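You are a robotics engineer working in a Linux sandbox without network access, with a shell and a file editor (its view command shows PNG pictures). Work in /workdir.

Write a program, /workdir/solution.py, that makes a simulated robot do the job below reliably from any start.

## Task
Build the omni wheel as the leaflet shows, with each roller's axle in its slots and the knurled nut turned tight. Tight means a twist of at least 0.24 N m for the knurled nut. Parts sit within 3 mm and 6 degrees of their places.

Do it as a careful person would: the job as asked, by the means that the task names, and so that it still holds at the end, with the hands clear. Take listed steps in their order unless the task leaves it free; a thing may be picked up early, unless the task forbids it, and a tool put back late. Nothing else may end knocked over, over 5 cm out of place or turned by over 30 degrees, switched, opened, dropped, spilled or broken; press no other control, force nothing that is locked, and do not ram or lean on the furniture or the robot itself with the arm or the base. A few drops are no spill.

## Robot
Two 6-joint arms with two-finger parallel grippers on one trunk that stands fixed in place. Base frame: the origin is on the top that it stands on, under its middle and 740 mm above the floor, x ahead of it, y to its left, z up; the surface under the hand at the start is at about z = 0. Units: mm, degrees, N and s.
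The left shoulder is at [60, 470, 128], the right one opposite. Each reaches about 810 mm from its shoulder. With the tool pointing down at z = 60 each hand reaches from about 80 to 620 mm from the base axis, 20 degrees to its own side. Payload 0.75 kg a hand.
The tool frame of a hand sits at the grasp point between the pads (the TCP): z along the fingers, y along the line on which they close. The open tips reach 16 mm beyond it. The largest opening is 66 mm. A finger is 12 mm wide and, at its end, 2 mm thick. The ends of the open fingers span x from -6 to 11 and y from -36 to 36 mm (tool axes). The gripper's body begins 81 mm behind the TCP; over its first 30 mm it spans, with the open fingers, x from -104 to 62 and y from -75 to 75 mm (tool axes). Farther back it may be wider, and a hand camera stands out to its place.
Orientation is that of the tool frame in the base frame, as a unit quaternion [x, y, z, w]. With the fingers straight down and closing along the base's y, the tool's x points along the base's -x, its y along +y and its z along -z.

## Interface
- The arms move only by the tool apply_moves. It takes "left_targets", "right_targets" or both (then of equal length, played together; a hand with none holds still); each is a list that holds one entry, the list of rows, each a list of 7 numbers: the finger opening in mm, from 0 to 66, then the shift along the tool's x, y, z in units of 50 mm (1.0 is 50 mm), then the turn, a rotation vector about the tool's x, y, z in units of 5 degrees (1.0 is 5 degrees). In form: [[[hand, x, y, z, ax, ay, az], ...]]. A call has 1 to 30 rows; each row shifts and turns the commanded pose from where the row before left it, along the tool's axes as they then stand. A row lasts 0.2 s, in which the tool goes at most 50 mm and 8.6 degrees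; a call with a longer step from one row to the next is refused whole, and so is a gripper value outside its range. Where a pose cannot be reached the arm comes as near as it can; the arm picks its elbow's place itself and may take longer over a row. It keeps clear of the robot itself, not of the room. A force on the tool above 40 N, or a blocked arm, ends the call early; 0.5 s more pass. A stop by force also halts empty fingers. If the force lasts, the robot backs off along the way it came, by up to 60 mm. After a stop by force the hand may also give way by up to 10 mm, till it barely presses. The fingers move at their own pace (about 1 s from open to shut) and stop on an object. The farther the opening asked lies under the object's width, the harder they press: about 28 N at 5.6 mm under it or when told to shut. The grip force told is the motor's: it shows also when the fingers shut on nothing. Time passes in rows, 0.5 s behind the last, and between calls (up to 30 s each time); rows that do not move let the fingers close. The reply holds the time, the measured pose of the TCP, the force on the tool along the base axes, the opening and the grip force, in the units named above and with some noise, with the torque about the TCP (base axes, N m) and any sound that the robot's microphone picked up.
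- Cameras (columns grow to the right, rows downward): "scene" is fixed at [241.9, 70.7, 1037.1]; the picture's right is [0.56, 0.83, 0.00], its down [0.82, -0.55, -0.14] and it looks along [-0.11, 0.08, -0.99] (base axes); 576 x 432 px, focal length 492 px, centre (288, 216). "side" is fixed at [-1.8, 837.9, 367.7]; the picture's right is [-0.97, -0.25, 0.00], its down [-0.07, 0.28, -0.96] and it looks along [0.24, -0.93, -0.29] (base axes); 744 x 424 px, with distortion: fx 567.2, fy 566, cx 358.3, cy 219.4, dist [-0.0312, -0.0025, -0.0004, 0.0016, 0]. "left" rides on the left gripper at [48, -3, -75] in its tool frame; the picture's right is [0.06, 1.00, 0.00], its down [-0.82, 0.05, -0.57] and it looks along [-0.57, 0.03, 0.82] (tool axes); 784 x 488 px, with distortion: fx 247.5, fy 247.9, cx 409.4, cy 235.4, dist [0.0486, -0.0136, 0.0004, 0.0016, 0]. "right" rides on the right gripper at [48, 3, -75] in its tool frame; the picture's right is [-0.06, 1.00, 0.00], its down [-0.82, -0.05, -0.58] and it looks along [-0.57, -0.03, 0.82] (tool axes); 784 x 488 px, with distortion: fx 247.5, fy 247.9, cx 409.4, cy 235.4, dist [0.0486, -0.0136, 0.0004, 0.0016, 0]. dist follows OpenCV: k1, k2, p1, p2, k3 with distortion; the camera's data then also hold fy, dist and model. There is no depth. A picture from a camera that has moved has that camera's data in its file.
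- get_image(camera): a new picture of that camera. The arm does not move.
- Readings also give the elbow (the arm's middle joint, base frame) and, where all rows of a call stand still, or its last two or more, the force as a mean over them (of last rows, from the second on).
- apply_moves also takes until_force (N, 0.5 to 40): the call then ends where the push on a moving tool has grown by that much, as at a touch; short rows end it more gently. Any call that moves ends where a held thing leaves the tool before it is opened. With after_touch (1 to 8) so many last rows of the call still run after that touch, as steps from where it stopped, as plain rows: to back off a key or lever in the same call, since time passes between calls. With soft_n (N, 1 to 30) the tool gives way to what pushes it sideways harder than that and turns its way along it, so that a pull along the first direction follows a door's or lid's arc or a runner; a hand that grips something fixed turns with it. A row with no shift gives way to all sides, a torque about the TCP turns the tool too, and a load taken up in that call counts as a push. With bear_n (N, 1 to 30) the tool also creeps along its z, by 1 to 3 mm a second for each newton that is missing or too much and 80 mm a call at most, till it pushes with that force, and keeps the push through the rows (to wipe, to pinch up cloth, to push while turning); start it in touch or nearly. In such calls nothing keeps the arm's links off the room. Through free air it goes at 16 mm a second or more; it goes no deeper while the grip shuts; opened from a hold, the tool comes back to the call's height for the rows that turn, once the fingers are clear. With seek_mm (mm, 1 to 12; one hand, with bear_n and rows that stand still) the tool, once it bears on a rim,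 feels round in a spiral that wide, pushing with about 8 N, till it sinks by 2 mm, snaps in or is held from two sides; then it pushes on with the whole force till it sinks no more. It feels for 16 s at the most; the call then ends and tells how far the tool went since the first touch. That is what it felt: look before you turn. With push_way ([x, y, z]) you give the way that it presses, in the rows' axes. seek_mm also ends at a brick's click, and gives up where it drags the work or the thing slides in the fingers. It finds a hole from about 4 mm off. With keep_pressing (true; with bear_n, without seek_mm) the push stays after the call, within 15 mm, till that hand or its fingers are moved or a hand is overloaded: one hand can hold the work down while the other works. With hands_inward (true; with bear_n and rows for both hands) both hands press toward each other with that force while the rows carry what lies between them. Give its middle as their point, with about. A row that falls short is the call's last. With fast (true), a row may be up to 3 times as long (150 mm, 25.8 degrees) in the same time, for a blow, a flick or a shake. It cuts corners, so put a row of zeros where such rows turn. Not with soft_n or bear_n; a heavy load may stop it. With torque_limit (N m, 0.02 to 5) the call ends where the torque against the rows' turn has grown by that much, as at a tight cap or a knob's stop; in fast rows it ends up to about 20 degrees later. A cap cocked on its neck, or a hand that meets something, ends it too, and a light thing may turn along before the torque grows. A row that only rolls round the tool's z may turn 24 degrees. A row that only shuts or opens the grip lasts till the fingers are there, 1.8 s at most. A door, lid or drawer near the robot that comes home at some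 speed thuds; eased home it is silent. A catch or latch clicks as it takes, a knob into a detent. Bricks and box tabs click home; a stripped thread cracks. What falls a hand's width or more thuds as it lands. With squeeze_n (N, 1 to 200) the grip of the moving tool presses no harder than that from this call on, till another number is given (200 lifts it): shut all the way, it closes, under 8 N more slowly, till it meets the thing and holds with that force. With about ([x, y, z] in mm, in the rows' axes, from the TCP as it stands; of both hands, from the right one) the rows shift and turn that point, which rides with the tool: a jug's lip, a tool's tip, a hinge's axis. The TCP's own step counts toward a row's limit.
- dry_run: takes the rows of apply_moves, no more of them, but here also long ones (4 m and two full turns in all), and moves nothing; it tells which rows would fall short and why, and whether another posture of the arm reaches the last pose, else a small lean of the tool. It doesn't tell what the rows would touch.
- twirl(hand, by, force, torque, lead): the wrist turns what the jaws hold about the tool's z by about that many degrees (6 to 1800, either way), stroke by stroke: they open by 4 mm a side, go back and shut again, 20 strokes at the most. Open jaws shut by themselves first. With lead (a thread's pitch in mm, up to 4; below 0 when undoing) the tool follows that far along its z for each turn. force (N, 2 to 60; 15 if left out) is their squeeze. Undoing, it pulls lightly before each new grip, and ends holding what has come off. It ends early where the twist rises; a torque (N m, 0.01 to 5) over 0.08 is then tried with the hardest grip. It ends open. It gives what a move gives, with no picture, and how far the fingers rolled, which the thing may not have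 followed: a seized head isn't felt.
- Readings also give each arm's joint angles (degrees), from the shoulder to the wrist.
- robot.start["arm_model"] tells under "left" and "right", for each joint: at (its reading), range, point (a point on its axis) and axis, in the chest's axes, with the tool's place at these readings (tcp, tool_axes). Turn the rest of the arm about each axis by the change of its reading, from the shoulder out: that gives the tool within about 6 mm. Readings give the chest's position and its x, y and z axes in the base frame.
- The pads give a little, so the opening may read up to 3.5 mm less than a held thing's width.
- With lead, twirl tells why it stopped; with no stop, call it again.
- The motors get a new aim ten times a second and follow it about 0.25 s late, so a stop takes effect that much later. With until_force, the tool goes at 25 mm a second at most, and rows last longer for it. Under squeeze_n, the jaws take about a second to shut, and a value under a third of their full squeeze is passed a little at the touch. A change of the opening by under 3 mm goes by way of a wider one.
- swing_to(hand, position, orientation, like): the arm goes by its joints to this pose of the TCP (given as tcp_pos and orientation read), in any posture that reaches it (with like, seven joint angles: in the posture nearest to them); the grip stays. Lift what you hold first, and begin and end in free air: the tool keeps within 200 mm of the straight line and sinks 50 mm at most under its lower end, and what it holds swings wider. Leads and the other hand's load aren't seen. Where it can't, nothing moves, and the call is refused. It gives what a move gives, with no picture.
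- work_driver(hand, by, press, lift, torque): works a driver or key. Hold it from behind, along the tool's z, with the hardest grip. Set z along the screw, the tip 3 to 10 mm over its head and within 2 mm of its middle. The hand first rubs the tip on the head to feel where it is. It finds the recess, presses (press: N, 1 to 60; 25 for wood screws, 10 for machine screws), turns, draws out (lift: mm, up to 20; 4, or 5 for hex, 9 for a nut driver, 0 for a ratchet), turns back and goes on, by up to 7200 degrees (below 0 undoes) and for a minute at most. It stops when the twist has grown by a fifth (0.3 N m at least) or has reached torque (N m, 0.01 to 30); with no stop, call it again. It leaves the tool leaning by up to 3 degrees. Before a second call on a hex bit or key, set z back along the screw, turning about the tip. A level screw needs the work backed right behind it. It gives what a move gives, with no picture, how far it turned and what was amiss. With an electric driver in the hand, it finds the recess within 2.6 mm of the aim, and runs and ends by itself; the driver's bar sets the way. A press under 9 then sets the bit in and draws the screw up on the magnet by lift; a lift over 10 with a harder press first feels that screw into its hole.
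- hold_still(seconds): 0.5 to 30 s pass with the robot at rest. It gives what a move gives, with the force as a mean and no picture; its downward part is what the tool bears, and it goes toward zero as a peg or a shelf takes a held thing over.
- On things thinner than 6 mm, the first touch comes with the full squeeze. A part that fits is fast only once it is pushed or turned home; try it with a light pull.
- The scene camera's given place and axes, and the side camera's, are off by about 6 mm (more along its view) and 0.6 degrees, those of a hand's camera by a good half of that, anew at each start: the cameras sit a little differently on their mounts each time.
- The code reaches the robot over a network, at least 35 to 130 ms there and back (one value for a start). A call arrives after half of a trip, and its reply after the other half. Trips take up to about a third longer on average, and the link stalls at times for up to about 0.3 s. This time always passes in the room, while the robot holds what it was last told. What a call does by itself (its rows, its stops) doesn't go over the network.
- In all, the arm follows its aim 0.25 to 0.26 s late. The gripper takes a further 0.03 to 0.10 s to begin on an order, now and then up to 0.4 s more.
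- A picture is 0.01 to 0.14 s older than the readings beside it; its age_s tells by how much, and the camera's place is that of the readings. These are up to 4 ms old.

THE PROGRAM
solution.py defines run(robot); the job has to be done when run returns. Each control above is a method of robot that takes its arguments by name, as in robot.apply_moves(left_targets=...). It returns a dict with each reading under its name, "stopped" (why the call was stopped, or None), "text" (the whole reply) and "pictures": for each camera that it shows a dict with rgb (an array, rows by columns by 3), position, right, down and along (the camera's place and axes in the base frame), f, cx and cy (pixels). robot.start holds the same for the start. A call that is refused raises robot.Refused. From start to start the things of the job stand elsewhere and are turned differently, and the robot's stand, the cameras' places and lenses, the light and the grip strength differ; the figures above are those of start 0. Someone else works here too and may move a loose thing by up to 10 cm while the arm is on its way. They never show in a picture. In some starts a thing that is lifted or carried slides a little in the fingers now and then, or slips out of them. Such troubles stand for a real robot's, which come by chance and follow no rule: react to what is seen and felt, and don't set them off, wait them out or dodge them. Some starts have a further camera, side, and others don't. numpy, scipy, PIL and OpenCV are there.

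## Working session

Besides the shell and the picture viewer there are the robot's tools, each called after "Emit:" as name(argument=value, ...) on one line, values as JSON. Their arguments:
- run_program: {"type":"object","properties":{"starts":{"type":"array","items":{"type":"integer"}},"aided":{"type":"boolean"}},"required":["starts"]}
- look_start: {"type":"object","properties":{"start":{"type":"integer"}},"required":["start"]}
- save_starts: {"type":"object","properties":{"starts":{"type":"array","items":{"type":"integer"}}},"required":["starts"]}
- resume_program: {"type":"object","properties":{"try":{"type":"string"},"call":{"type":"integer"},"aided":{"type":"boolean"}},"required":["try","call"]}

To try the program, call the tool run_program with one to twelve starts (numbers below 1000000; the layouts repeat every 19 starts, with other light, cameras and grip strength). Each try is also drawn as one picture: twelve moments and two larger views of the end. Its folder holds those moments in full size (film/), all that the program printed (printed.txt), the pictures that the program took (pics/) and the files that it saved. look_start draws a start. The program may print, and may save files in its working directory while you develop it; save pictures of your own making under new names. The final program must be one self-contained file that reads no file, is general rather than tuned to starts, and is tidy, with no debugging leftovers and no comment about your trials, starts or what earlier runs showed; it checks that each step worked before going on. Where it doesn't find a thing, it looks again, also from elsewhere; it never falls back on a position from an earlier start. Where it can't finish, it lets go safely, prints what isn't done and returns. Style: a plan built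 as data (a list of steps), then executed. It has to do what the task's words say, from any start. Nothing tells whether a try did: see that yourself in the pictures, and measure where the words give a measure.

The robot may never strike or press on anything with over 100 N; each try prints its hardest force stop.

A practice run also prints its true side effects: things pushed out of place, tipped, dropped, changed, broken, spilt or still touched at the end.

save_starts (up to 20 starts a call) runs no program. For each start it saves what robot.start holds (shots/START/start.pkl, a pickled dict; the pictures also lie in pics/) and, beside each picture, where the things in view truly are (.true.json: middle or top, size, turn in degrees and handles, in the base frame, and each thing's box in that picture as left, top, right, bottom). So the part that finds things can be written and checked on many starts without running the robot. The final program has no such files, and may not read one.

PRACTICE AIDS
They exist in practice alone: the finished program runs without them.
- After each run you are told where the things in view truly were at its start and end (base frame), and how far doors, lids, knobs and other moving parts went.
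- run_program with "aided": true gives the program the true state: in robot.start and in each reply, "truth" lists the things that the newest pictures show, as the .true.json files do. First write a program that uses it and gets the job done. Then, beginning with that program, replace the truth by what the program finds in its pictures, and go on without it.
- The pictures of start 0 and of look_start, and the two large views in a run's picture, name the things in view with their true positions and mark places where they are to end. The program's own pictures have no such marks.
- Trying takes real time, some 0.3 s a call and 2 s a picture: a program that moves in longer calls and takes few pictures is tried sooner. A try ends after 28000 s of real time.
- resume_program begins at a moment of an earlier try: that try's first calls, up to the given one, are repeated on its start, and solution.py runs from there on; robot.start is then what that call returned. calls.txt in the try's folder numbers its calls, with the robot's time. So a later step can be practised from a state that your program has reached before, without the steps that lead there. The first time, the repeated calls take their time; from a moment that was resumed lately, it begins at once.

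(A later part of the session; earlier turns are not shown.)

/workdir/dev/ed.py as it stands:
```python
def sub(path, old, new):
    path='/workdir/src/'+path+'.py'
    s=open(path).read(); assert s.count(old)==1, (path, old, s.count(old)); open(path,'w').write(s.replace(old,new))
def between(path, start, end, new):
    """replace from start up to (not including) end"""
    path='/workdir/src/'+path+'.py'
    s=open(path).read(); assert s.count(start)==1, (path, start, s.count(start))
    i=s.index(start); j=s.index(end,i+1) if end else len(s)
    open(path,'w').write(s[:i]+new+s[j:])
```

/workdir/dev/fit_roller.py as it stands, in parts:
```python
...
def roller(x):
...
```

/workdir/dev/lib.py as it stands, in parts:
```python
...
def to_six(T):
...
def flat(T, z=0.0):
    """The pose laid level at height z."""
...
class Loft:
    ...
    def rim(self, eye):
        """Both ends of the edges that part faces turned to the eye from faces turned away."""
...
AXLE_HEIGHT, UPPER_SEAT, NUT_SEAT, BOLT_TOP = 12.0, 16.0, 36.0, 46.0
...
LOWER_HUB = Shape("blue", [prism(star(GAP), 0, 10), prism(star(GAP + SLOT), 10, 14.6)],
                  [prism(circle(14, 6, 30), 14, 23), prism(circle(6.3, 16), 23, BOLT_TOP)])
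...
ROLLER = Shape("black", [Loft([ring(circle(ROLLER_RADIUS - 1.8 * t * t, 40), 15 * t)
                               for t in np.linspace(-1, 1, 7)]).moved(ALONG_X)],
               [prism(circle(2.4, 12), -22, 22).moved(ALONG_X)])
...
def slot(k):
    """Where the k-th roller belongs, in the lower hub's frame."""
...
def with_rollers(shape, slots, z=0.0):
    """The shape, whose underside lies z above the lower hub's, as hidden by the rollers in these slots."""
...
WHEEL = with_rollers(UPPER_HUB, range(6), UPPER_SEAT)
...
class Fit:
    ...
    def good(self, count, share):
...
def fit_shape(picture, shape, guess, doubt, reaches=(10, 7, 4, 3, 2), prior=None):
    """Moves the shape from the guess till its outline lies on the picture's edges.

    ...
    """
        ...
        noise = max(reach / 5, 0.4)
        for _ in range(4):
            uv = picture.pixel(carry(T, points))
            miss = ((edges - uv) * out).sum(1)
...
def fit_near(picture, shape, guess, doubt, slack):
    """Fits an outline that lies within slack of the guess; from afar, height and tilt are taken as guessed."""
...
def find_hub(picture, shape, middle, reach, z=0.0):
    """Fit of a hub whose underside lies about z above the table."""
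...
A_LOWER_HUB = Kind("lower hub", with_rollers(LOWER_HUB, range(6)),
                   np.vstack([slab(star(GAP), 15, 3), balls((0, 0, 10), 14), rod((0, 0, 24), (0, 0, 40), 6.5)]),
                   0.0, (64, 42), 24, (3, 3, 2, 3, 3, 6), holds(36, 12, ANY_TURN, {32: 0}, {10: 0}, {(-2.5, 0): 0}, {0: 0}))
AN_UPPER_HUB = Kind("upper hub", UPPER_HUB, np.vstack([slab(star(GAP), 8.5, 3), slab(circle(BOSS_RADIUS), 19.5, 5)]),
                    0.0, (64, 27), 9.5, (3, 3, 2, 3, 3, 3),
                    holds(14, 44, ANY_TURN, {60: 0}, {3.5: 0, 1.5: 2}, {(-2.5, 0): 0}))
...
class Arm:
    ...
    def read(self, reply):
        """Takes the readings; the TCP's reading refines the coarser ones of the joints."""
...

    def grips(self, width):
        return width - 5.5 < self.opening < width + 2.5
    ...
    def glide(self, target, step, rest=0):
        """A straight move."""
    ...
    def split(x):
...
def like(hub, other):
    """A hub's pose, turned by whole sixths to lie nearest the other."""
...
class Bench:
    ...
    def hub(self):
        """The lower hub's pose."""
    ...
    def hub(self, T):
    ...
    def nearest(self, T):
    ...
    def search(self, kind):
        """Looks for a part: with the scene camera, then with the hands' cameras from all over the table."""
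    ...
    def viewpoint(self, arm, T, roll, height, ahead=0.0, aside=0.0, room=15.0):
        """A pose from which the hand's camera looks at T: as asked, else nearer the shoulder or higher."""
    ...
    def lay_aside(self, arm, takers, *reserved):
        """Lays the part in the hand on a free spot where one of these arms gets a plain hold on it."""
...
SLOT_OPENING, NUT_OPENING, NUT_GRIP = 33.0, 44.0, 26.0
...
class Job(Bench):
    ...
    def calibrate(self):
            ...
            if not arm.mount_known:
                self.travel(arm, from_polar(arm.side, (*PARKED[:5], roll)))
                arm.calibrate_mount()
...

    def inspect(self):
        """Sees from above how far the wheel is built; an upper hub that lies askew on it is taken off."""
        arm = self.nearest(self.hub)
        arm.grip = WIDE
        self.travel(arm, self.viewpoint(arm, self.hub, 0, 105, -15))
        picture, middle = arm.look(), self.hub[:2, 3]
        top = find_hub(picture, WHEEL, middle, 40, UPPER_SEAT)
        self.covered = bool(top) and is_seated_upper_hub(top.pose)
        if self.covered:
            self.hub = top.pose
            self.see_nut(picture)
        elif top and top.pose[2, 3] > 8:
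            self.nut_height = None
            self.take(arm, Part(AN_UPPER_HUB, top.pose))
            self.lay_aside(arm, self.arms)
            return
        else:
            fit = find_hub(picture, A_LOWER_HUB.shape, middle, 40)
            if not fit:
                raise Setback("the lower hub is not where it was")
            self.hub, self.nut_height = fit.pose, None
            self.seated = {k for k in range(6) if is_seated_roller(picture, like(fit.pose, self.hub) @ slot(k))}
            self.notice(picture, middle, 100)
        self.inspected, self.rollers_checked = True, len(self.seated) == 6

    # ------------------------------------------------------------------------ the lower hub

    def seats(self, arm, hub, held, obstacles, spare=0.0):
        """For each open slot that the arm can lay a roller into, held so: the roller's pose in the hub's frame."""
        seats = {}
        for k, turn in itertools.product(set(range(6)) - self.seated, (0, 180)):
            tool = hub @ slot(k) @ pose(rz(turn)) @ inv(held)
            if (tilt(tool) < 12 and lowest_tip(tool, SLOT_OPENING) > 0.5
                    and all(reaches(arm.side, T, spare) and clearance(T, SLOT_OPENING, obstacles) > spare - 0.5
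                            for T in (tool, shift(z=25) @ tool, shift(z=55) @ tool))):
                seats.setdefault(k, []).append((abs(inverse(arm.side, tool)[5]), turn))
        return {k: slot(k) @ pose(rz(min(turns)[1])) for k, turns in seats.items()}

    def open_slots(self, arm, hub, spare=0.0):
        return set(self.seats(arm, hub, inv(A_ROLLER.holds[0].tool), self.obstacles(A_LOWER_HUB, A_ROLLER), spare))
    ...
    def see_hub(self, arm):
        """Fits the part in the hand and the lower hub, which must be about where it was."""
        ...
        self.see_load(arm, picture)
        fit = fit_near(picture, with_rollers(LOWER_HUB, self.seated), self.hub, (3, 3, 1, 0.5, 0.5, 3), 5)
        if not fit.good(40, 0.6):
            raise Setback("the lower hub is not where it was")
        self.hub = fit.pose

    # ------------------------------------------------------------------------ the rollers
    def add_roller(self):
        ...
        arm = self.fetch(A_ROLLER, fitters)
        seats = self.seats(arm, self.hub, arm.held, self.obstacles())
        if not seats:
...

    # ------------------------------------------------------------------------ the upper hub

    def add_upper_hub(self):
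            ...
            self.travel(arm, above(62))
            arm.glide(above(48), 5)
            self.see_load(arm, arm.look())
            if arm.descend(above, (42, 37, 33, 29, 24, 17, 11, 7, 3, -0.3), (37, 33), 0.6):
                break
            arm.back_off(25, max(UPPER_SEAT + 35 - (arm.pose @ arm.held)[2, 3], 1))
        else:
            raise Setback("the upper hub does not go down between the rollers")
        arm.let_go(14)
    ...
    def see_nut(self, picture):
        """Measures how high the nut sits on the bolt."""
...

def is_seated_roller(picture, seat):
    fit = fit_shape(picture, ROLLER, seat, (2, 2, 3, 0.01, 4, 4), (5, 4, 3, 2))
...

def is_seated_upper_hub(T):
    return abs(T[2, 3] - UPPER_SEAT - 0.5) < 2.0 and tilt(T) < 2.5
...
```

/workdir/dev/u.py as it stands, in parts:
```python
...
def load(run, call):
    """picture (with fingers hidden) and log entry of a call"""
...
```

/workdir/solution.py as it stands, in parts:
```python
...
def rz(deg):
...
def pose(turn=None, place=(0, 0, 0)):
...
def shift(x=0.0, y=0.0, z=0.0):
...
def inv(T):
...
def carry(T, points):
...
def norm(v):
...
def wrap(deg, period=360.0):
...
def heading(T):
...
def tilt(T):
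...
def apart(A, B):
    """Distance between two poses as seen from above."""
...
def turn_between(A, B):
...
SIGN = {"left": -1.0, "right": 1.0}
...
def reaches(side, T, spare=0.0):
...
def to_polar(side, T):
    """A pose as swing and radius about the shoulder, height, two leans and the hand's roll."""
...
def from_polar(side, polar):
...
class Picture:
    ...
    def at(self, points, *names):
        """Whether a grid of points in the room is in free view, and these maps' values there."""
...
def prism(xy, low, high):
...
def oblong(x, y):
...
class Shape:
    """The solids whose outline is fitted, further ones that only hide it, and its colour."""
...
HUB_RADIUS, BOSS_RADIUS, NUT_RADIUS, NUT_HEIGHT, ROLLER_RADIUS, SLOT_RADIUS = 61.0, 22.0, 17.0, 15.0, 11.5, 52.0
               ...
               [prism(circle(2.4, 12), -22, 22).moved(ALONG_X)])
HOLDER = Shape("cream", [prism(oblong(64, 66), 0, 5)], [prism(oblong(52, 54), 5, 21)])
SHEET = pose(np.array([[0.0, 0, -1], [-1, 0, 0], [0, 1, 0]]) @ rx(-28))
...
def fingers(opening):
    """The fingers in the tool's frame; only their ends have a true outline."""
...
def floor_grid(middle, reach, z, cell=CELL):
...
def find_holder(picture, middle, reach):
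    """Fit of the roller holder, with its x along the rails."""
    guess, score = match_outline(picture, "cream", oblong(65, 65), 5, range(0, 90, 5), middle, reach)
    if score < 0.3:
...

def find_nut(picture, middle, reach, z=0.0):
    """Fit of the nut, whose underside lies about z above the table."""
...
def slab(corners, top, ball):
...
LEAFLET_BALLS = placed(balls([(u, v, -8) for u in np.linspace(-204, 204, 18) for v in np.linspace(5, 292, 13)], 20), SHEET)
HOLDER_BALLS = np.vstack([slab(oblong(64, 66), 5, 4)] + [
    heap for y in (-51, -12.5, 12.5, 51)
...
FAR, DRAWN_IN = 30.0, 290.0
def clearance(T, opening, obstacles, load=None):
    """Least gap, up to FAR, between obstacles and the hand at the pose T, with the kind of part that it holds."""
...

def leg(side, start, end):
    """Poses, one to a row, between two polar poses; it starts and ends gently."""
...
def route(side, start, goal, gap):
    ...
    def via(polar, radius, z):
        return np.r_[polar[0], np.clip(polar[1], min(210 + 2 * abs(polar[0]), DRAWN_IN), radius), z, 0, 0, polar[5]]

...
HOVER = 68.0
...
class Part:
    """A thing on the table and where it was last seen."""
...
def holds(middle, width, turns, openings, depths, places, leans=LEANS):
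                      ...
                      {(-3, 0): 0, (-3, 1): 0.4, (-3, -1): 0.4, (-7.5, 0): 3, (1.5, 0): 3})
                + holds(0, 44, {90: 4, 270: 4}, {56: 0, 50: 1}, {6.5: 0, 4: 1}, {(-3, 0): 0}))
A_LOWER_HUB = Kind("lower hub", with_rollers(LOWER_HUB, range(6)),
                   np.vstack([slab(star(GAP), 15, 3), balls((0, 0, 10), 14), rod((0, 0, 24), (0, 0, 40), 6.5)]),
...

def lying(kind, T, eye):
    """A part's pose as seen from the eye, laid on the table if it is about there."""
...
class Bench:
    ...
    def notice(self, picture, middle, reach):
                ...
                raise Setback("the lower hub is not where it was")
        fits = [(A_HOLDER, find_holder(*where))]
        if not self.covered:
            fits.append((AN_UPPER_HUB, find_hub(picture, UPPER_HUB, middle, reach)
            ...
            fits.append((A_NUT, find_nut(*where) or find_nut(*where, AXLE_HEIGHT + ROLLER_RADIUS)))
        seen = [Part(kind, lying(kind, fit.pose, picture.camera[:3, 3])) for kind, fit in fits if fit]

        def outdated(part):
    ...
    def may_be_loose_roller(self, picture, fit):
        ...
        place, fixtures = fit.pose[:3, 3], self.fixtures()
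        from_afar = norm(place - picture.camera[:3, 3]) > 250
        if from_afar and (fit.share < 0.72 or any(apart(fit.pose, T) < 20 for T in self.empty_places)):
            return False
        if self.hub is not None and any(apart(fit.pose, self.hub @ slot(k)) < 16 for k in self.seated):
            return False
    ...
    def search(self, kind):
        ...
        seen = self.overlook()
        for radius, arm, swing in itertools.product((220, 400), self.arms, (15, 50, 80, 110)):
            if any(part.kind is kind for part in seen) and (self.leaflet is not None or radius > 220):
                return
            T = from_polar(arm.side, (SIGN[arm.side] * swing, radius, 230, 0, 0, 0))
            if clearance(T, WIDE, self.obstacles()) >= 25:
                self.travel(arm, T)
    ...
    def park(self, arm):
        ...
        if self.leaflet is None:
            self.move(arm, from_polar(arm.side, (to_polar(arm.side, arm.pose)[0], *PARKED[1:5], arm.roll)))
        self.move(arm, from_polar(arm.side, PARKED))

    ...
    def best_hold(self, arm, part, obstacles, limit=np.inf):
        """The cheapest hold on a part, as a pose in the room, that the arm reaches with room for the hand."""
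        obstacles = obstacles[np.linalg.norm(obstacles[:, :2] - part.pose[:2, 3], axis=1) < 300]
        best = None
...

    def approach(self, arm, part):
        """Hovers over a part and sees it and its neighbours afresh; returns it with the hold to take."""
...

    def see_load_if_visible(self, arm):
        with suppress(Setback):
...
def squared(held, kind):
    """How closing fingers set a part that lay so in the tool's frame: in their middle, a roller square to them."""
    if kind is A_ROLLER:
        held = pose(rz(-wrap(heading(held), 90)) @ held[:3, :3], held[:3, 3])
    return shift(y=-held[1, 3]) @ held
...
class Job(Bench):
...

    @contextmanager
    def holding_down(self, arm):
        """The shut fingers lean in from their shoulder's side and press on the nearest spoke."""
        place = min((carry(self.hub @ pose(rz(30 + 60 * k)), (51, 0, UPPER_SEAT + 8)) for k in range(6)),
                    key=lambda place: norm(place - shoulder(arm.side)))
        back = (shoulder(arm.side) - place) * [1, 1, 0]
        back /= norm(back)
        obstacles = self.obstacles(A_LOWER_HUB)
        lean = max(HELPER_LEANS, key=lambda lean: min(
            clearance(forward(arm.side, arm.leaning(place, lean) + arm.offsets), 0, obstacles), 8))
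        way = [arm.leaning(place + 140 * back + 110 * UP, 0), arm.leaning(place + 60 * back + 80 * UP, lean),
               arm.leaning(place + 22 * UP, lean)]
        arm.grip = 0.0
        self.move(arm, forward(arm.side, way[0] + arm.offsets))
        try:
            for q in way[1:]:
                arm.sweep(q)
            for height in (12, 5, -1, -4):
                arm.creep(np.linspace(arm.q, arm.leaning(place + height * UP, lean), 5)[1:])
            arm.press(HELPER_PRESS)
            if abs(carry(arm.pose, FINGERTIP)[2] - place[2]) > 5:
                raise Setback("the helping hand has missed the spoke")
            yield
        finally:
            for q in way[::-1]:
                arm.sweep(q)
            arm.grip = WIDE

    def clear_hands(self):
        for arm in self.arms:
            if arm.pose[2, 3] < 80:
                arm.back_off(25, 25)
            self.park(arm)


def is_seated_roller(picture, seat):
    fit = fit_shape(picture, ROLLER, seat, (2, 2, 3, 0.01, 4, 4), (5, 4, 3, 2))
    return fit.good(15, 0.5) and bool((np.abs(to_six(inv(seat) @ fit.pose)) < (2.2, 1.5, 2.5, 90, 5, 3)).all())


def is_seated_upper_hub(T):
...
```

```bash
cd /workdir && cat > /tmp/e1.py <<'EOF'
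import sys; sys.path.insert(0,'dev')
from ed import *
# ---- d_room
sub('d_room', '''def leg(side, start, end):''', '''def drawn_in(swing):
    """The least radius at which the elbow stays within the robot's footprint."""
    return min(210 + 2 * abs(swing), DRAWN_IN)


def leg(side, start, end):''')
sub('d_room', 'np.clip(polar[1], min(210 + 2 * abs(polar[0]), DRAWN_IN), radius)', 'np.clip(polar[1], drawn_in(polar[0]), radius)')
sub('d_room', '''{6.5: 0, 4: 1}, {(-3, 0): 0}))''', '''{6.5: 0, 4: 1}, {(-3, 0): 0})
                + holds(0, 35.7, dict.fromkeys((57, 123, 237, 303), 4), {46: 0, 42: 1}, {6.5: 0, 4: 1}, {(-3, 0): 0}))''')
between('d_room', 'def lying(kind, T, eye):', None, '''def lying(kind, T, eye, holder):
    """A part's pose as seen from the eye, with its distance corrected by what it lies on."""
    z = T[2, 3]
    if kind is A_ROLLER and holder is not None and (np.abs((inv(holder) @ T)[:2, 3]) < (64, 66)).all():
        turn, rest = T[:3, :3], max(z + 1.5, ROLLER_RADIUS + PLATE_TOP)
    elif z < kind.rest or z < kind.rest + 3.5 and tilt(T) < 6:
        turn, rest = rz(heading(T)), kind.rest
    else:
        return T
    return pose(turn, eye + (T[:3, 3] - eye) * (rest - eye[2]) / (z - eye[2]))


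''')
sub('b_vision', '''HOLDER = Shape("cream", [prism(oblong(64, 66), 0, 5)], [prism(oblong(52, 54), 5, 21)])''',
 '''PLATE, PLATE_TOP = oblong(64, 66), 5.0
HOLDER = Shape("cream", [prism(PLATE, 0, PLATE_TOP)], [prism(oblong(52, 54), PLATE_TOP, 21)])''')
sub('d_room', 'slab(oblong(64, 66), 5, 4)', 'slab(PLATE, PLATE_TOP, 4)')
sub('d_room', '< (64, 66)).all()', '< PLATE.max(0)).all()')
sub('c_search', 'oblong(65, 65), 5, range', 'oblong(65, 65), PLATE_TOP, range')
sub('c_search', '''def find_nut(picture''', '''def light_round(picture, T):
    """What share of the ground round a roller at the pose T is seen to be light."""
    grid = floor_grid((0, 0), 30, 0)
    x, y = np.abs(grid[..., :2]).transpose(2, 0, 1)
    return (picture.at(carry(T, grid), "light")[1] > 0.65)[((x > 22) | (y > 18)) & (y <= 26)].mean()


def find_nut(picture''')
# ---- f_bench
sub('f_bench', '''        fits = [(A_HOLDER, find_holder(*where))]
''', '''        holder = find_holder(*where)
        fits = [(A_HOLDER, holder)]
''')
sub('f_bench', '''        seen = [Part(kind, lying(kind, fit.pose, picture.camera[:3, 3])) for kind, fit in fits if fit]
''', '''        holder = next((found.pose for found in (holder, *self.known(A_HOLDER)) if found), None)
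        seen = [Part(kind, lying(kind, fit.pose, picture.camera[:3, 3], holder)) for kind, fit in fits if fit]
''')
sub('f_bench', '''        from_afar = norm(place - picture.camera[:3, 3]) > 250
        if from_afar and (fit.share < 0.72 or any(apart(fit.pose, T) < 20 for T in self.empty_places)):
            return False
''', '''        distance = norm(place - picture.camera[:3, 3])
        if distance > 250 and (fit.share < 0.72 or light_round(picture, fit.pose) < (0.75 if distance > 600 else 0.5)
                               or any(apart(fit.pose, T) < 20 for T in self.empty_places)):
            return False
''')
sub('f_bench', '''itertools.product((220, 400), self.arms, (15, 50, 80, 110)):
            if any(part.kind is kind for part in seen) and (self.leaflet is not None or radius > 220):
                return
            T = from_polar(arm.side, (SIGN[arm.side] * swing, radius, 230, 0, 0, 0))
            if clearance(T, WIDE, self.obstacles()) >= 25:''', '''itertools.product((DRAWN_IN, 420), self.arms, (15, 50, 80, 110)):
            if any(part.kind is kind for part in seen) and (self.leaflet is not None or radius > DRAWN_IN):
                return
            T = from_polar(arm.side, (SIGN[arm.side] * swing, radius, 230, 0, 0, 0))
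            if reaches(arm.side, T) and clearance(T, WIDE, self.obstacles()) >= 25:''')
sub('f_bench', '''            self.move(arm, from_polar(arm.side, (to_polar(arm.side, arm.pose)[0], *PARKED[1:5], arm.roll)))
''', '''            swing = to_polar(arm.side, arm.pose)[0]
            self.move(arm, from_polar(arm.side, (swing, drawn_in(swing), *PARKED[2:5], arm.roll)))
''')
sub('f_bench', 'part.pose[:2, 3], axis=1) < 300]', 'part.pose[:2, 3], axis=1) - obstacles[:, 3] < 300]')
between('f_bench', '    def approach(self, arm, part):', '    def see_load_if_visible', '''    @contextmanager
    def trying(self, hold):
        """A hold that ends in a setback costs more from then on."""
        self.failed_holds.append(hold.tool)
        yield
        self.failed_holds.pop()

    def hover(self, arm, hold):
        arm.grip = WIDE
        with self.trying(hold):
            self.travel(arm, hold.tool @ shift(z=-HOVER))

    def approach(self, arm, part):
        """Hovers over a part and sees it and its neighbours afresh; returns it with the hold to take."""
        hold = self.likely_hold(arm, part)
        for _ in range(3):
            if not hold:
                break
            self.hover(arm, hold)
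            expected, before = part, hold.tool
            seen = self.notice(arm.look(), expected.pose[:2, 3], 120)
            part = min((new for new in seen if new.kind is expected.kind), default=None,
                       key=lambda new: apart(new.pose, expected.pose))
            if not part or apart(part.pose, expected.pose) > 30:
                self.empty_places.append(expected.pose)
                raise Setback("the %s is not where it was" % expected.kind.name)
            if part.pose[:3, 0] @ expected.pose[:3, 0] < 0:
                part.pose = part.pose @ pose(rz(180))
            hold = self.best_hold(arm, part, self.obstacles(part))
            if hold and apart(hold.tool, before) < 12 and turn_between(hold.tool, before) < 12:
                break
        if not hold:
            raise Setback("the %s hand has no room to grip the %s" % (arm.side, part.kind.name))
        return part, hold

    def take(self, arm, part, lift=HOVER):
        """Picks up a part and sees how it sits in the fingers."""
        part, hold = self.approach(arm, part)

        def above(height):
            return hold.tool @ shift(z=-height)

        with self.trying(hold):
            for _ in range(3):
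                if not arm.is_near(above(HOVER), 12):
                    self.hover(arm, hold)
                arm.grip = hold.opening
                arm.lower(above, 38)
                if arm.descend(above, (31, 25, 20, 13, 6, 0), 20, (hold.opening - hold.width) / 2 - 0.5):
                    break
                if -arm.miss(hold.tool)[2] < 17:
                    raise Setback("the fingers do not get down to the %s" % part.kind.name)
                arm.back_off(25, 20)
            else:
                raise Setback("the fingers do not get round the %s" % part.kind.name)
            arm.set_grip(hold.width - 7.5)
            if not arm.grips(hold.width):
                raise Setback("the fingers did not close on the %s" % part.kind.name)
            arm.load, arm.held = part.kind, squared(inv(arm.pose) @ part.pose, part.kind)
            self.parts.remove(part)
            arm.back_off(min(lift, 25), max(lift - 25, 1))
            if not arm.grips(hold.width):
                raise Setback("the %s has slipped out" % arm.load.name)
            self.see_load(arm, arm.look())

    def put_down(self, arm, T, lift=HOVER):
        """Lays the part in the hand on the table at the pose T."""
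        def above(height):
            return shift(z=height) @ T @ inv(arm.held)

        self.travel(arm, above(lift))
        self.see_load_if_visible(arm)
        arm.lower(above, 16)
        arm.descend(above, (9, 4, 0))
        part = Part(arm.load, T)
        arm.let_go(12)
        self.parts.append(part)
        arm.back_off(25, HOVER - 25)
        return part

''')
sub('f_bench', '''    if kind is A_ROLLER:
        held =''', '''    if kind is A_ROLLER and abs(wrap(heading(held), 90)) < 20:
        held =''')
EOF
python3 /tmp/e1.py && grep -n "descend\|lower\b" runs/028_start4/solution.py 2>/dev/null | head -5; ls runs/028_start4 runs/027_start39 | head -30; grep -n "stroke\|press \|turn \|see_nut\|fit orange" runs/027_start39/trace.txt | cut -c1-150 | sed -n 1,60p
```

```text
1:"""Builds the omni wheel of the leaflet: lower hub, six rollers, upper hub, knurled nut.
327:    """Where the k-th roller belongs, in the lower hub's frame."""
332:    """The shape, whose underside lies z above the lower hub's, as hidden by the rollers in these slots."""
741:A_LOWER_HUB = Kind("lower hub", with_rollers(LOWER_HUB, range(6)),
940:    def descend(self, above, heights, gates=(), within=0.7):
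runs/027_start39:
calls.txt
film
film.png
leads.pkl
log.pkl
pics
printed.txt
solution.py
trace.txt

runs/028_start4:
calls.txt
film
film.png
log.pkl
pics
printed.txt
solution.py
10:  7    14           fit orange fit((128.9 -249.5 -0.0 h14.3 t0.0),107,0.91)
36: 27    54           fit orange fit((128.8 -249.6 -0.0 h14.3 t0.0),106,0.91)
68: 54   113           fit orange fit((136.8 -258.6 -0.0 h14.3 t0.0),106,0.91)
404:334   572           fit orange fit((136.8 -258.5 -0.0 h14.3 t0.0),107,0.91)
433:340   590           fit orange fit((136.7 -258.5 -0.0 h14.3 t0.0),107,0.91)
461:346   608           fit orange fit((136.8 -258.5 -0.0 h14.3 t0.0),106,0.91)
483:350   622           fit orange fit((136.7 -258.6 -0.0 h14.3 t0.0),106,0.91)
502:354   634           fit orange fit((136.7 -258.6 -0.0 h14.3 t0.0),107,0.91)
520:361   656           fit orange fit((136.7 -258.5 -0.0 h14.2 t0.0),106,0.91)
542:365   669           fit orange fit((136.7 -258.5 -0.0 h14.3 t0.0),107,0.91)
571:371   686           fit orange fit((136.8 -258.5 -0.0 h14.3 t0.0),107,0.91)
590:375   697           fit orange fit((135.9 -259.7 0.9 h14.2 t0.2),379,0.77)
619:405   739     fit orange fit((198.4 -105.1 16.6 h14.6 t0.5),244,0.72)
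635:419   764     fit orange fit((197.9 -104.6 16.6 h14.5 t0.3),180,0.75)
637:421   766     fit orange fit((197.9 -104.6 16.6 h14.6 t0.3),195,0.80)
644:426   772   stroke right
645:427   773       press right 13 F[ 1.7  6.  15. ]
646:428   777       turn 300 stop False roll 149 twist 0.09 F[-0.1 -2.4 13.8] (196.8 -110.5 60.7 h100.3 t1.6)
647:429   778       press right 0 F[-2.1 -2.8 -4.9]
649:431   779       fit orange fit((196.1 -111.6 16.7 h11.8 t0.3),214,0.91)
650:431   779       see_nut 43.7 true [([198.0, -110.0, 52.0], -4.0, 0)]
653:432   782       turn -299 stop False roll -149 twist 0.03 F[ 1.   3.9 -1.4] (196.7 -112.0 61.8 h38.4 t2.0)
655:433   784   stroke right
656:434   785       press right 13 F[ 2.1 11.2 19.9]
657:435   788       turn 300 stop False roll 149 twist 0.06 F[ 1.5  4.6 13.1] (196.3 -114.1 57.8 h100.1 t2.7)
658:436   790       press right 0 F[0.4 2.5 0.4]
660:438   791       fit orange fit((195.9 -116.2 16.7 h11.1 t0.4),228,0.93)
661:438   791       see_nut 42.3 true [([198.0, -115.0, 50.0], 55.0, 0)]
663:439   794       turn -299 stop False roll -149 twist 0.01 F[ 1.1  4.5 -1.5] (196.6 -116.1 58.6 h37.9 t3.1)
669:445   803   stroke right
670:446   804       press right 13 F[ 1.5  6.3 18. ]
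671:447   808       turn 300 stop False roll 149 twist 0.07 F[ 2.5  5.6 17.9] (194.8 -121.3 58.5 h99.9 t1.0)
672:448   809       press right 0 F[ 0.9  4.8 -3.8]
674:450   810       fit orange fit((193.8 -122.0 16.6 h8.9 t0.4),216,0.90)
675:450   810       see_nut 40.8 true [([196.0, -120.0, 49.0], 115.0, 0)]
677:451   813       turn -299 stop False roll -149 twist -0.01 F[ 1.6  3.2 -2.2] (195.1 -123.2 58.7 h37.7 t1.3)
679:452   814   stroke right
680:453   816       press right 13 F[ 4.4 11.3 21.2]
681:454   820       turn 300 stop False roll 149 twist 0.08 F[ 2.5  6.9 15.2] (193.9 -126.7 55.3 h99.6 t2.3)
682:455   821       press right 0 F[ 1.1  3.1 -0.1]
684:457   822       fit orange fit((193.1 -128.7 16.6 h6.9 t0.4),232,0.95)
685:457   822       see_nut 39.4 true [([195.0, -127.0, 47.0], 174.0, 0)]
687:458   825       turn -299 stop False roll -149 twist -0.04 F[ 0.8  2.2 -2.7] (193.7 -128.6 56.1 h37.9 t2.8)
693:464   834   stroke right
694:465   835       press right 13 F[ 0.7  3.6 15.3]
695:466   838       turn 300 stop False roll 149 twist 0.02 F[ 1.   5.1 14.8] (192.6 -131.1 56.6 h99.2 t0.6)
696:467   839       press right 0 F[ 2.4  4.8 -3.6]
698:469   840       fit orange fit((192.5 -132.3 16.6 h5.5 t0.5),233,0.94)
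699:469   840       see_nut 38.0 true [([195.0, -131.0, 46.0], -125.0, 0)]
701:470   844       turn -300 stop False roll -149 twist 0.02 F[ 1.5  5.5 -2.2] (192.2 -133.1 57.1 h38.0 t1.1)
703:471   845   stroke right
704:472   846       press right 13 F[ 3.9  9.8 23.1]
705:473   850       turn 300 stop False roll 149 twist 0.07 F[-0.6  1.  14.5] (191.8 -137.8 54.0 h99.0 t2.3)
706:474   851       press right 0 F[-0.4  1.2 -0.5]
708:476   852       fit orange fit((191.0 -138.9 16.5 h2.5 t0.5),236,0.95)
709:476   852       see_nut 36.3 true [([193.0, -137.0, 44.0], -66.0, 0)]
711:477   856       turn -300 stop False roll -150 twist 0.00 F[ 1.6  4.9 -1.8] (191.4 -139.2 54.8 h37.8 t2.7)
717:483   864   stroke right
718:484   866       press right 13 F[-0.4  3.5 17.5]
720:485   868       turn 300 stop True roll 39 twist 0.00 F[-0.4 -3.1 -0.4] (189.9 -142.5 54.7 h-150.4 t1.3)
```

```bash
cd /workdir && cat > dev/t_walk.py <<'EOF'
import re,glob,sys,numpy as np
for f in sorted(glob.glob('/workdir/runs/0%s*/trace.txt'%(sys.argv[1] if len(sys.argv)>1 else '2[4-7]'))):
    L=open(f).read().split('\n'); last=None; out=[]; side=None; ins=False
    for l in L:
        m=re.search(r'stroke (\w+)',l)
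        if m: side=m.group(1); ins=True
        m=re.search(r'fit orange fit\(\(([-\d.]+) ([-\d.]+) (1[\d.]+) h([-\d.]+)',l)
        if m:
            p=np.array([float(m.group(1)),float(m.group(2))]); h=float(m.group(4))
            if ins and last is not None:
                r=last[0]-[60,470 if side=='left' else -470]; R=np.linalg.norm(r); r/=R
                d=p-last[0]; out.append('%.1f/%.1f/%.0f'%(d@r,d@[-r[1],r[0]],(h-last[1]+30)%60-30)); ins=False
            last=(p,h)
    if out: print(f.split('/')[-2],side,'r%.0f'%R,' '.join(out))
EOF
python3 dev/t_walk.py
```

```text
024_start0 right r459 -0.9/-0.1/-1 -1.0/0.1/-1 -1.9/-0.3/-1 -2.2/-0.2/-1 -3.0/0.9/-9 -3.4/-0.6/-4 -3.6/-1.0/11 -3.8/0.7/16
024_start4 right r533 -1.1/0.2/-0 -2.6/0.3/-1 -2.8/0.6/-2 -1.6/-0.4/-0 -1.7/1.1/-2 -2.7/0.3/-2 -2.7/-1.0/-3
027_start39 right r356 -7.2/-0.8/-3 -4.4/-1.4/-1 -6.2/-0.1/-2 -6.5/-1.8/-2 -3.6/-0.7/-1 -6.7/-1.0/-3 -4.5/0.0/-14
027_start43 right r411 -2.1/0.1/-12 -16.8/8.2/12 -3.7/1.3/-5 -3.4/-1.2/-1 -1.4/0.3/0 -2.0/-0.3/1 -2.6/-0.6/-1 -2.2/-0.4/0 0.9/-0.1/-17
027_start48 right r456 -3.2/-0.9/-2 -2.2/-0.6/0 -1.4/-0.6/1 -0.1/0.7/0 -1.3/-0.9/0 -1.8/-0.1/-0 -0.9/-0.6/-5
027_start51 right r541 -0.5/0.1/0 -0.4/-0.2/0 -1.2/-0.1/0 -1.0/0.3/0 -2.1/-0.2/-0 -2.7/0.1/2 -2.0/-0.1/-6
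```

```bash
cd /workdir && cat > /tmp/e2.py <<'EOF'
import sys; sys.path.insert(0,'dev')
from ed import *
sub('e_arm', '''    def grips(self, width):''', '''    def is_near(self, T, slack):
        """Whether the hand is within so many millimetres, and degrees, of a pose."""
        return norm(self.miss(T)) < slack and turn_between(self.pose, T) < slack

    def grips(self, width):''')
between('f_bench', '''        with self.trying(hold):
            for _ in range(3):''', '''            arm.set_grip(hold.width - 7.5)''', '''        with self.trying(hold):
            for _ in range(3):
                if norm(arm.miss(above(HOVER))) > 7 or turn_between(arm.pose, hold.tool) > 2.5:
                    self.hover(arm, hold)
                arm.grip = hold.opening
                arm.lower(above, 38)
                if arm.descend(above, (31, 25, 20, 13, 6, 0), 20, (hold.opening - hold.width) / 2 - 0.5):
                    break
                if arm.miss(hold.tool)[2] > -17:
                    raise Setback("the fingers do not get down to the %s" % part.kind.name)
                arm.back_off(25, 20)
            else:
                raise Setback("the fingers do not get round the %s" % part.kind.name)
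''')
sub('e_arm', '''    def is_near(self, T, slack):
        """Whether the hand is within so many millimetres, and degrees, of a pose."""
        return norm(self.miss(T)) < slack and turn_between(self.pose, T) < slack

''', '')
# ---- g_job
sub('g_job', '''self.travel(arm, from_polar(arm.side, (*PARKED[:5], roll)))''',
 '''self.travel(arm, from_polar(arm.side, (SIGN[arm.side] * 20, drawn_in(20), *PARKED[2:5], roll)))''')
between('g_job', '    def inspect(self):', '    # ------------------------------------------------------------------------ the lower hub', '''    def inspect(self):
        """Sees how far the wheel is built, from further sides while in doubt; an upper hub that lies askew is taken off."""
        arm, doubtful = self.nearest(self.hub), set(range(6))
        arm.grip = WIDE
        for roll in (0, 120, -120):
            self.travel(arm, self.viewpoint(arm, self.hub, roll, 105, -15))
            picture = arm.look()
            top = find_hub(picture, WHEEL, self.hub[:2, 3], 40, UPPER_SEAT)
            lies_on_top = bool(top) and top.pose[2, 3] > UPPER_SEAT / 2
            self.covered = lies_on_top and (is_seated_upper_hub(top.pose) or bool(self.nut_height))
            if self.covered:
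                self.hub, self.seated, doubtful = top.pose, set(range(6)), set()
                self.see_nut(picture)
            elif not lies_on_top:
                doubtful = self.see_slots(picture, doubtful)
            if not doubtful:
                break
        if lies_on_top and not self.covered:
            self.take(arm, Part(AN_UPPER_HUB, top.pose))
            self.lay_aside(arm, self.arms)
            self.seated.clear()
            return
        self.parts += [Part(A_ROLLER, self.hub @ slot(k)) for k in doubtful
                       if all(apart(part.pose, self.hub @ slot(k)) > 18 for part in self.known(A_ROLLER))]
        self.inspected, self.rollers_checked = True, len(self.seated) == 6

    def see_slots(self, picture, slots):
        """Checks these slots of the open hub; returns those that are neither empty nor known to hold a seated roller."""
        fit = find_hub(picture, A_LOWER_HUB.shape, self.hub[:2, 3], 40)
        if not fit:
            raise Setback("the lower hub is not where it was")
        self.hub, self.nut_height = fit.pose, None
        seats = {k: like(fit.pose, self.hub) @ slot(k) for k in slots}
        empty = {k for k in slots if is_empty(picture, seats[k])}
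        self.seated = (self.seated | {k for k in slots if is_seated_roller(picture, seats[k])}) - empty
        self.notice(picture, self.hub[:2, 3], 100)
        return slots - empty - self.seated

''')
sub('g_job', '''        fit = fit_near(picture, with_rollers(LOWER_HUB, self.seated), self.hub, (3, 3, 1, 0.5, 0.5, 3), 5)
        if not fit.good(40, 0.6):
            raise Setback("the lower hub is not where it was")
        self.hub = fit.pose
''', '''        self.hub = self.fit_hub(picture, self.seated)

    def fit_hub(self, picture, filled):
        """The pose of the lower hub, with rollers in these slots, as the picture shows it."""
        shape = with_rollers(LOWER_HUB, filled)
        fit = fit_near(picture, shape, self.hub, (3, 3, 1, 0.5, 0.5, 3), 5)
        if not fit.good(40, 0.6):
            rough = find_hub(picture, A_LOWER_HUB.shape, self.hub[:2, 3], 30)
            fit = fit_near(picture, shape, flat(like(rough.pose, self.hub)), (3, 3, 1, 0.5, 0.5, 3), 3) if rough else fit
        if not fit.good(40, 0.6):
            raise Setback("the lower hub is not where it was")
        return fit.pose
''')
sub('g_job', '''            if (tilt(tool) < 12 and lowest_tip''', '''            if (tilt(tool) < 12 and abs(wrap(heading(held), 180)) < 10 and lowest_tip''')
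sub('g_job', '''(tool, SLOT_OPENING) > 0.5
                    and all(''', '''(tool, SLOT_OPENING) > 0.5
                    and all(''')
between('g_job', '''        seats = self.seats(arm, self.hub, arm.held, self.obstacles())''', '    # ------------------------------------------------------------------------ the upper hub', '''
        def above(height):
            return shift(z=height) @ self.hub @ seats[k] @ inv(arm.held)

        for _ in range(5):
            seats = self.seats(arm, self.hub, arm.held, self.obstacles())
            if not seats:
                self.lay_aside(arm, fitters)
                return
            k = max(seats, key=lambda k: to_polar(arm.partner.side, self.hub @ seats[k])[1])
            self.travel(arm, above(55))
            self.see_hub(arm)
            if norm(arm.miss(above(55))) > 9 or turn_between(arm.pose, above(55)) > 3:
                continue
            arm.lower(above, 30)
            self.see_hub(arm)
            if (k in self.seats(arm, self.hub, arm.held, self.obstacles(), -1) and turn_between(arm.pose, above(30)) < 5
                    and arm.descend(above, (24, 19, 15, 11, 7.5, 3.5, 0.3), 15)):
                break
            arm.back_off(25, max(arm.miss(above(55))[2] - 25, 1))
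            self.see_load(arm, arm.look())
        else:
            raise Setback("the roller's axle does not go into its slots")
        arm.let_go(SLOT_OPENING - arm.opening)
        arm.back_off(25, 35)
        picture = arm.look()
        self.hub = hub = self.fit_hub(picture, self.seated | {k})
        if not is_seated_roller(picture, hub @ slot(k)):
            raise Setback("the roller's axle is not seen to be in its slots")
        self.seated.add(k)

''')
sub('g_job', '''            arm.glide(above(48), 5)
            self.see_load(arm, arm.look())
            if arm.descend(above, (42, 37, 33, 29, 24, 17, 11, 7, 3, -0.3), (37, 33), 0.6):
                break
            arm.back_off(25, max(UPPER_SEAT + 35 - (arm.pose @ arm.held)[2, 3], 1))
        else:
''', '''            arm.lower(above, 50)
            self.see_load(arm, arm.look())
            if arm.descend(above, (45, 41, 37, 33, 29, 24, 17, 11, 7, 3, -0.3), 33, 1.0):
                break
            arm.back_off(25, max(UPPER_SEAT + 35 - (arm.pose @ arm.held)[2, 3], 1))
        else:
            self.seated.clear()
''')
sub('g_job', '''        for _ in range(3):
            self.travel(arm, max((above(58)''', '''        for _ in range(4):
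            self.travel(arm, max((above(58)''')
between('g_job', 'def is_seated_roller(picture, seat):', 'def is_seated_upper_hub', '''def is_empty(picture, seat):
    """Whether the place of a roller is in view and lighter than one."""
    seen, light = picture.at(carry(seat, floor_grid((0, 0), 10, 0)[2:-2]), "light")
    return seen.mean() >= 0.25 and light[seen].mean() > 0.365


def is_seated_roller(picture, seat):
    """Whether a roller lies in line with its slots, and neither end of its axle on their rim."""
    fit = fit_shape(picture, ROLLER, seat, (2, 2, 3, 0.01, 4, 4), (5, 4, 3, 2))
    x, y, z, _, pitch, yaw = to_six(inv(seat) @ fit.pose)
    return (fit.good(15, 0.5) and abs(x) < 2.5 and abs(y) < 2.2 and abs(yaw) < 4
            and z > -3.5 and z + 20 * abs(math.radians(pitch)) < 2.8)


''')
EOF
python3 /tmp/e2.py && sed -n 690,760p runs/027_start43/trace.txt | cut -c1-140 | grep -n "" | sed -n 1,5p; grep -n "start_nut" runs/027_start43/trace.txt; awk '/start_nut/{f=1} f{print}' runs/027_start43/trace.txt | cut -c1-150 | sed -n 22,75p
```

```text
1:474   803   around_nut right -150.00
2:475   806       turn -298 stop False roll -150 twist 0.02 F[ 2.3  4.1 -2.5] (243.4 -100.6 59.4 h33.2 t0.1)
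3:476   807     set_grip 26.0 -> 32.2
4:476   807   stroke right
5:477   809       press right 13 F[ 3.3  9.2 12.9]
539:355   610 start_nut
375   642       nudge z72.9 miss [ 0.3  0.8  0.4  0.2  0.2 -0.1] F[0.7 1.5 3.8]
376   642       nudge z72.9 miss [-0.   0.8  0.8  0.1  0.2 -0.1] F[0.7 1.3 2.9]
377   643       nudge z68.9 miss [ 0.4 -0.4 -0.3  0.2  0.2 -0.2] F[1.2 1.9 3.2]
378   645       nudge z64.4 miss [-0.6 -0.3 -0.5  0.2  0.2 -0.2] F[2.4 2.3 5.9]
378   645     descend 
378   645   stroke right
379   646       press right 13 F[ 2.1  6.2 15.1]
380   650       turn 300 stop False roll 149 twist 0.12 F[-0.7  0.  11.3] (261.7 -78.9 52.7 h93.8 t1.5)
381   651       press right 0 F[3.8 7.6 4.8]
382   652       set_grip 44.0 -> 43.8
383   652       fit orange fit((266.4 -75.9 17.0 h-3.0 t0.7),250,0.92)
383   652       see_nut 44.4 true [([264.0, -74.0, 52.0], 79.0, 0)]
383   652 run_nut_down
383   652   around_nut right -150.00
384   655       turn -299 stop False roll -149 twist -0.05 F[ 0.9  1.6 -1.1] (261.8 -79.1 53.1 h32.0 t1.3)
387   660         nudge z71.4 miss [ 0.2 -0.6 -1.4  0.1  0.3 -0.1] F[1.6 2.8 5.3]
388   661         nudge z67.4 miss [-0.8 -0.7  1.1  0.1  0.3 -0.2] F[2.  1.8 3.9]
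389   662         nudge z63.4 miss [-1.1 -0.6 -0.1  0.   0.2 -0.2] F[0.1 0.  3.9]
389   662       descend 
390   663     set_grip 26.0 -> 29.0
390   663   stroke right
391   665       STOPPED stopped in row 3 (right hand): the held thing left the tool; the commanded pose is now the measured one
391   665       !! press stopped in row 3 (right hand): the held thing left the tool; the commanded pose is now the measured one
391   665     !! stroke stopped in row 3 (right hand): the held thing left the tool; the commanded pose is now the measured one
391   665   !! run_nut_down stopped in row 3 (right hand): the held thing left the tool; the commanded pose is now the measured one
391   665 free_hands
392   666     set_grip 37.2 -> 37.5
394   670 survey
394   670   search lower hub
396   678         resume
398   680         move right to (270.0 -470.0 250.0 h180.0 t0.0) miss [ 2.  -0.8  0.8] roll -0
399   680           fit orange fit((251.3 -87.0 16.0 h8.9 t0.0),50,0.67)
399   680         notice [holder@(307.0 126.3 0.0 h-0.1 t0.0) lower hub@(251.3 -87.0 0.0 h8.9 t0.0)]
399   680       overlook leaflet (474.0 -58.0 0.0 h-4.5 t0.0) bin [484. 326.]
399   680 inspect
400   685     move right to (258.0 -73.6 105.0 h-116.5 t0.0) miss [ 2.3 -0.1  2.7] roll 0
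401   685     fit orange fit((250.0 -87.5 16.6 h8.8 t0.5),221,0.66)
401   685     see_nut 43.7 true [([247.0, -86.0, 52.0], 114.0, 0)]
401   685   = {0, 1, 2, 3, 4, 5} True 43.705596903573394
401   685 run_nut_down
401   685   around_nut right -150.00
402   691       move right to (250.0 -87.5 107.7 h33.6 t0.0) miss [-0.6 -0.8 -0.7] roll -150
403   691       fit orange fit((249.2 -87.5 17.0 h8.8 t0.4),202,0.81)
403   691       see_nut 43.4 true [([247.0, -86.0, 52.0], 114.0, 0)]
405   694         nudge z82.4 miss [ 0.1 -0.3  1.   0.1  0.3 -0.2] F[0.7 3.2 3.2]
406   696         nudge z74.4 miss [-0.2  0.  -0.9  0.1  0.3 -0.2] F[1.  2.4 4.5]
407   697         nudge z67.4 miss [-0.2 -0.1 -0.6  0.2  0.4 -0.2] F[2.3 1.9 3.5]
408   698         nudge z62.4 miss [-0.4 -0.   1.   0.2  0.4 -0.4] F[0.5 1.6 4.6]
408   698       descend 
409   699       turn 0 stop False roll -150 twist 0.01 F[-0.9 -1.1  3. ] (248.5 -88.1 60.2 h34.0 t0.2)
412   704         nudge z70.4 miss [ 2.5 -1.  -2.   0.4  0.8  0.2] F[1.7 1.6 3.2]
413   705         nudge z66.4 miss [-0.3  0.4  0.8  0.3  0.7  0.2] F[1.3 2.2 3.5]
414   706         nudge z62.4 miss [ 0.3 -0.1  0.3  0.4  0.7  0.2] F[0.9 2.5 4.2]
414   706       descend 
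```

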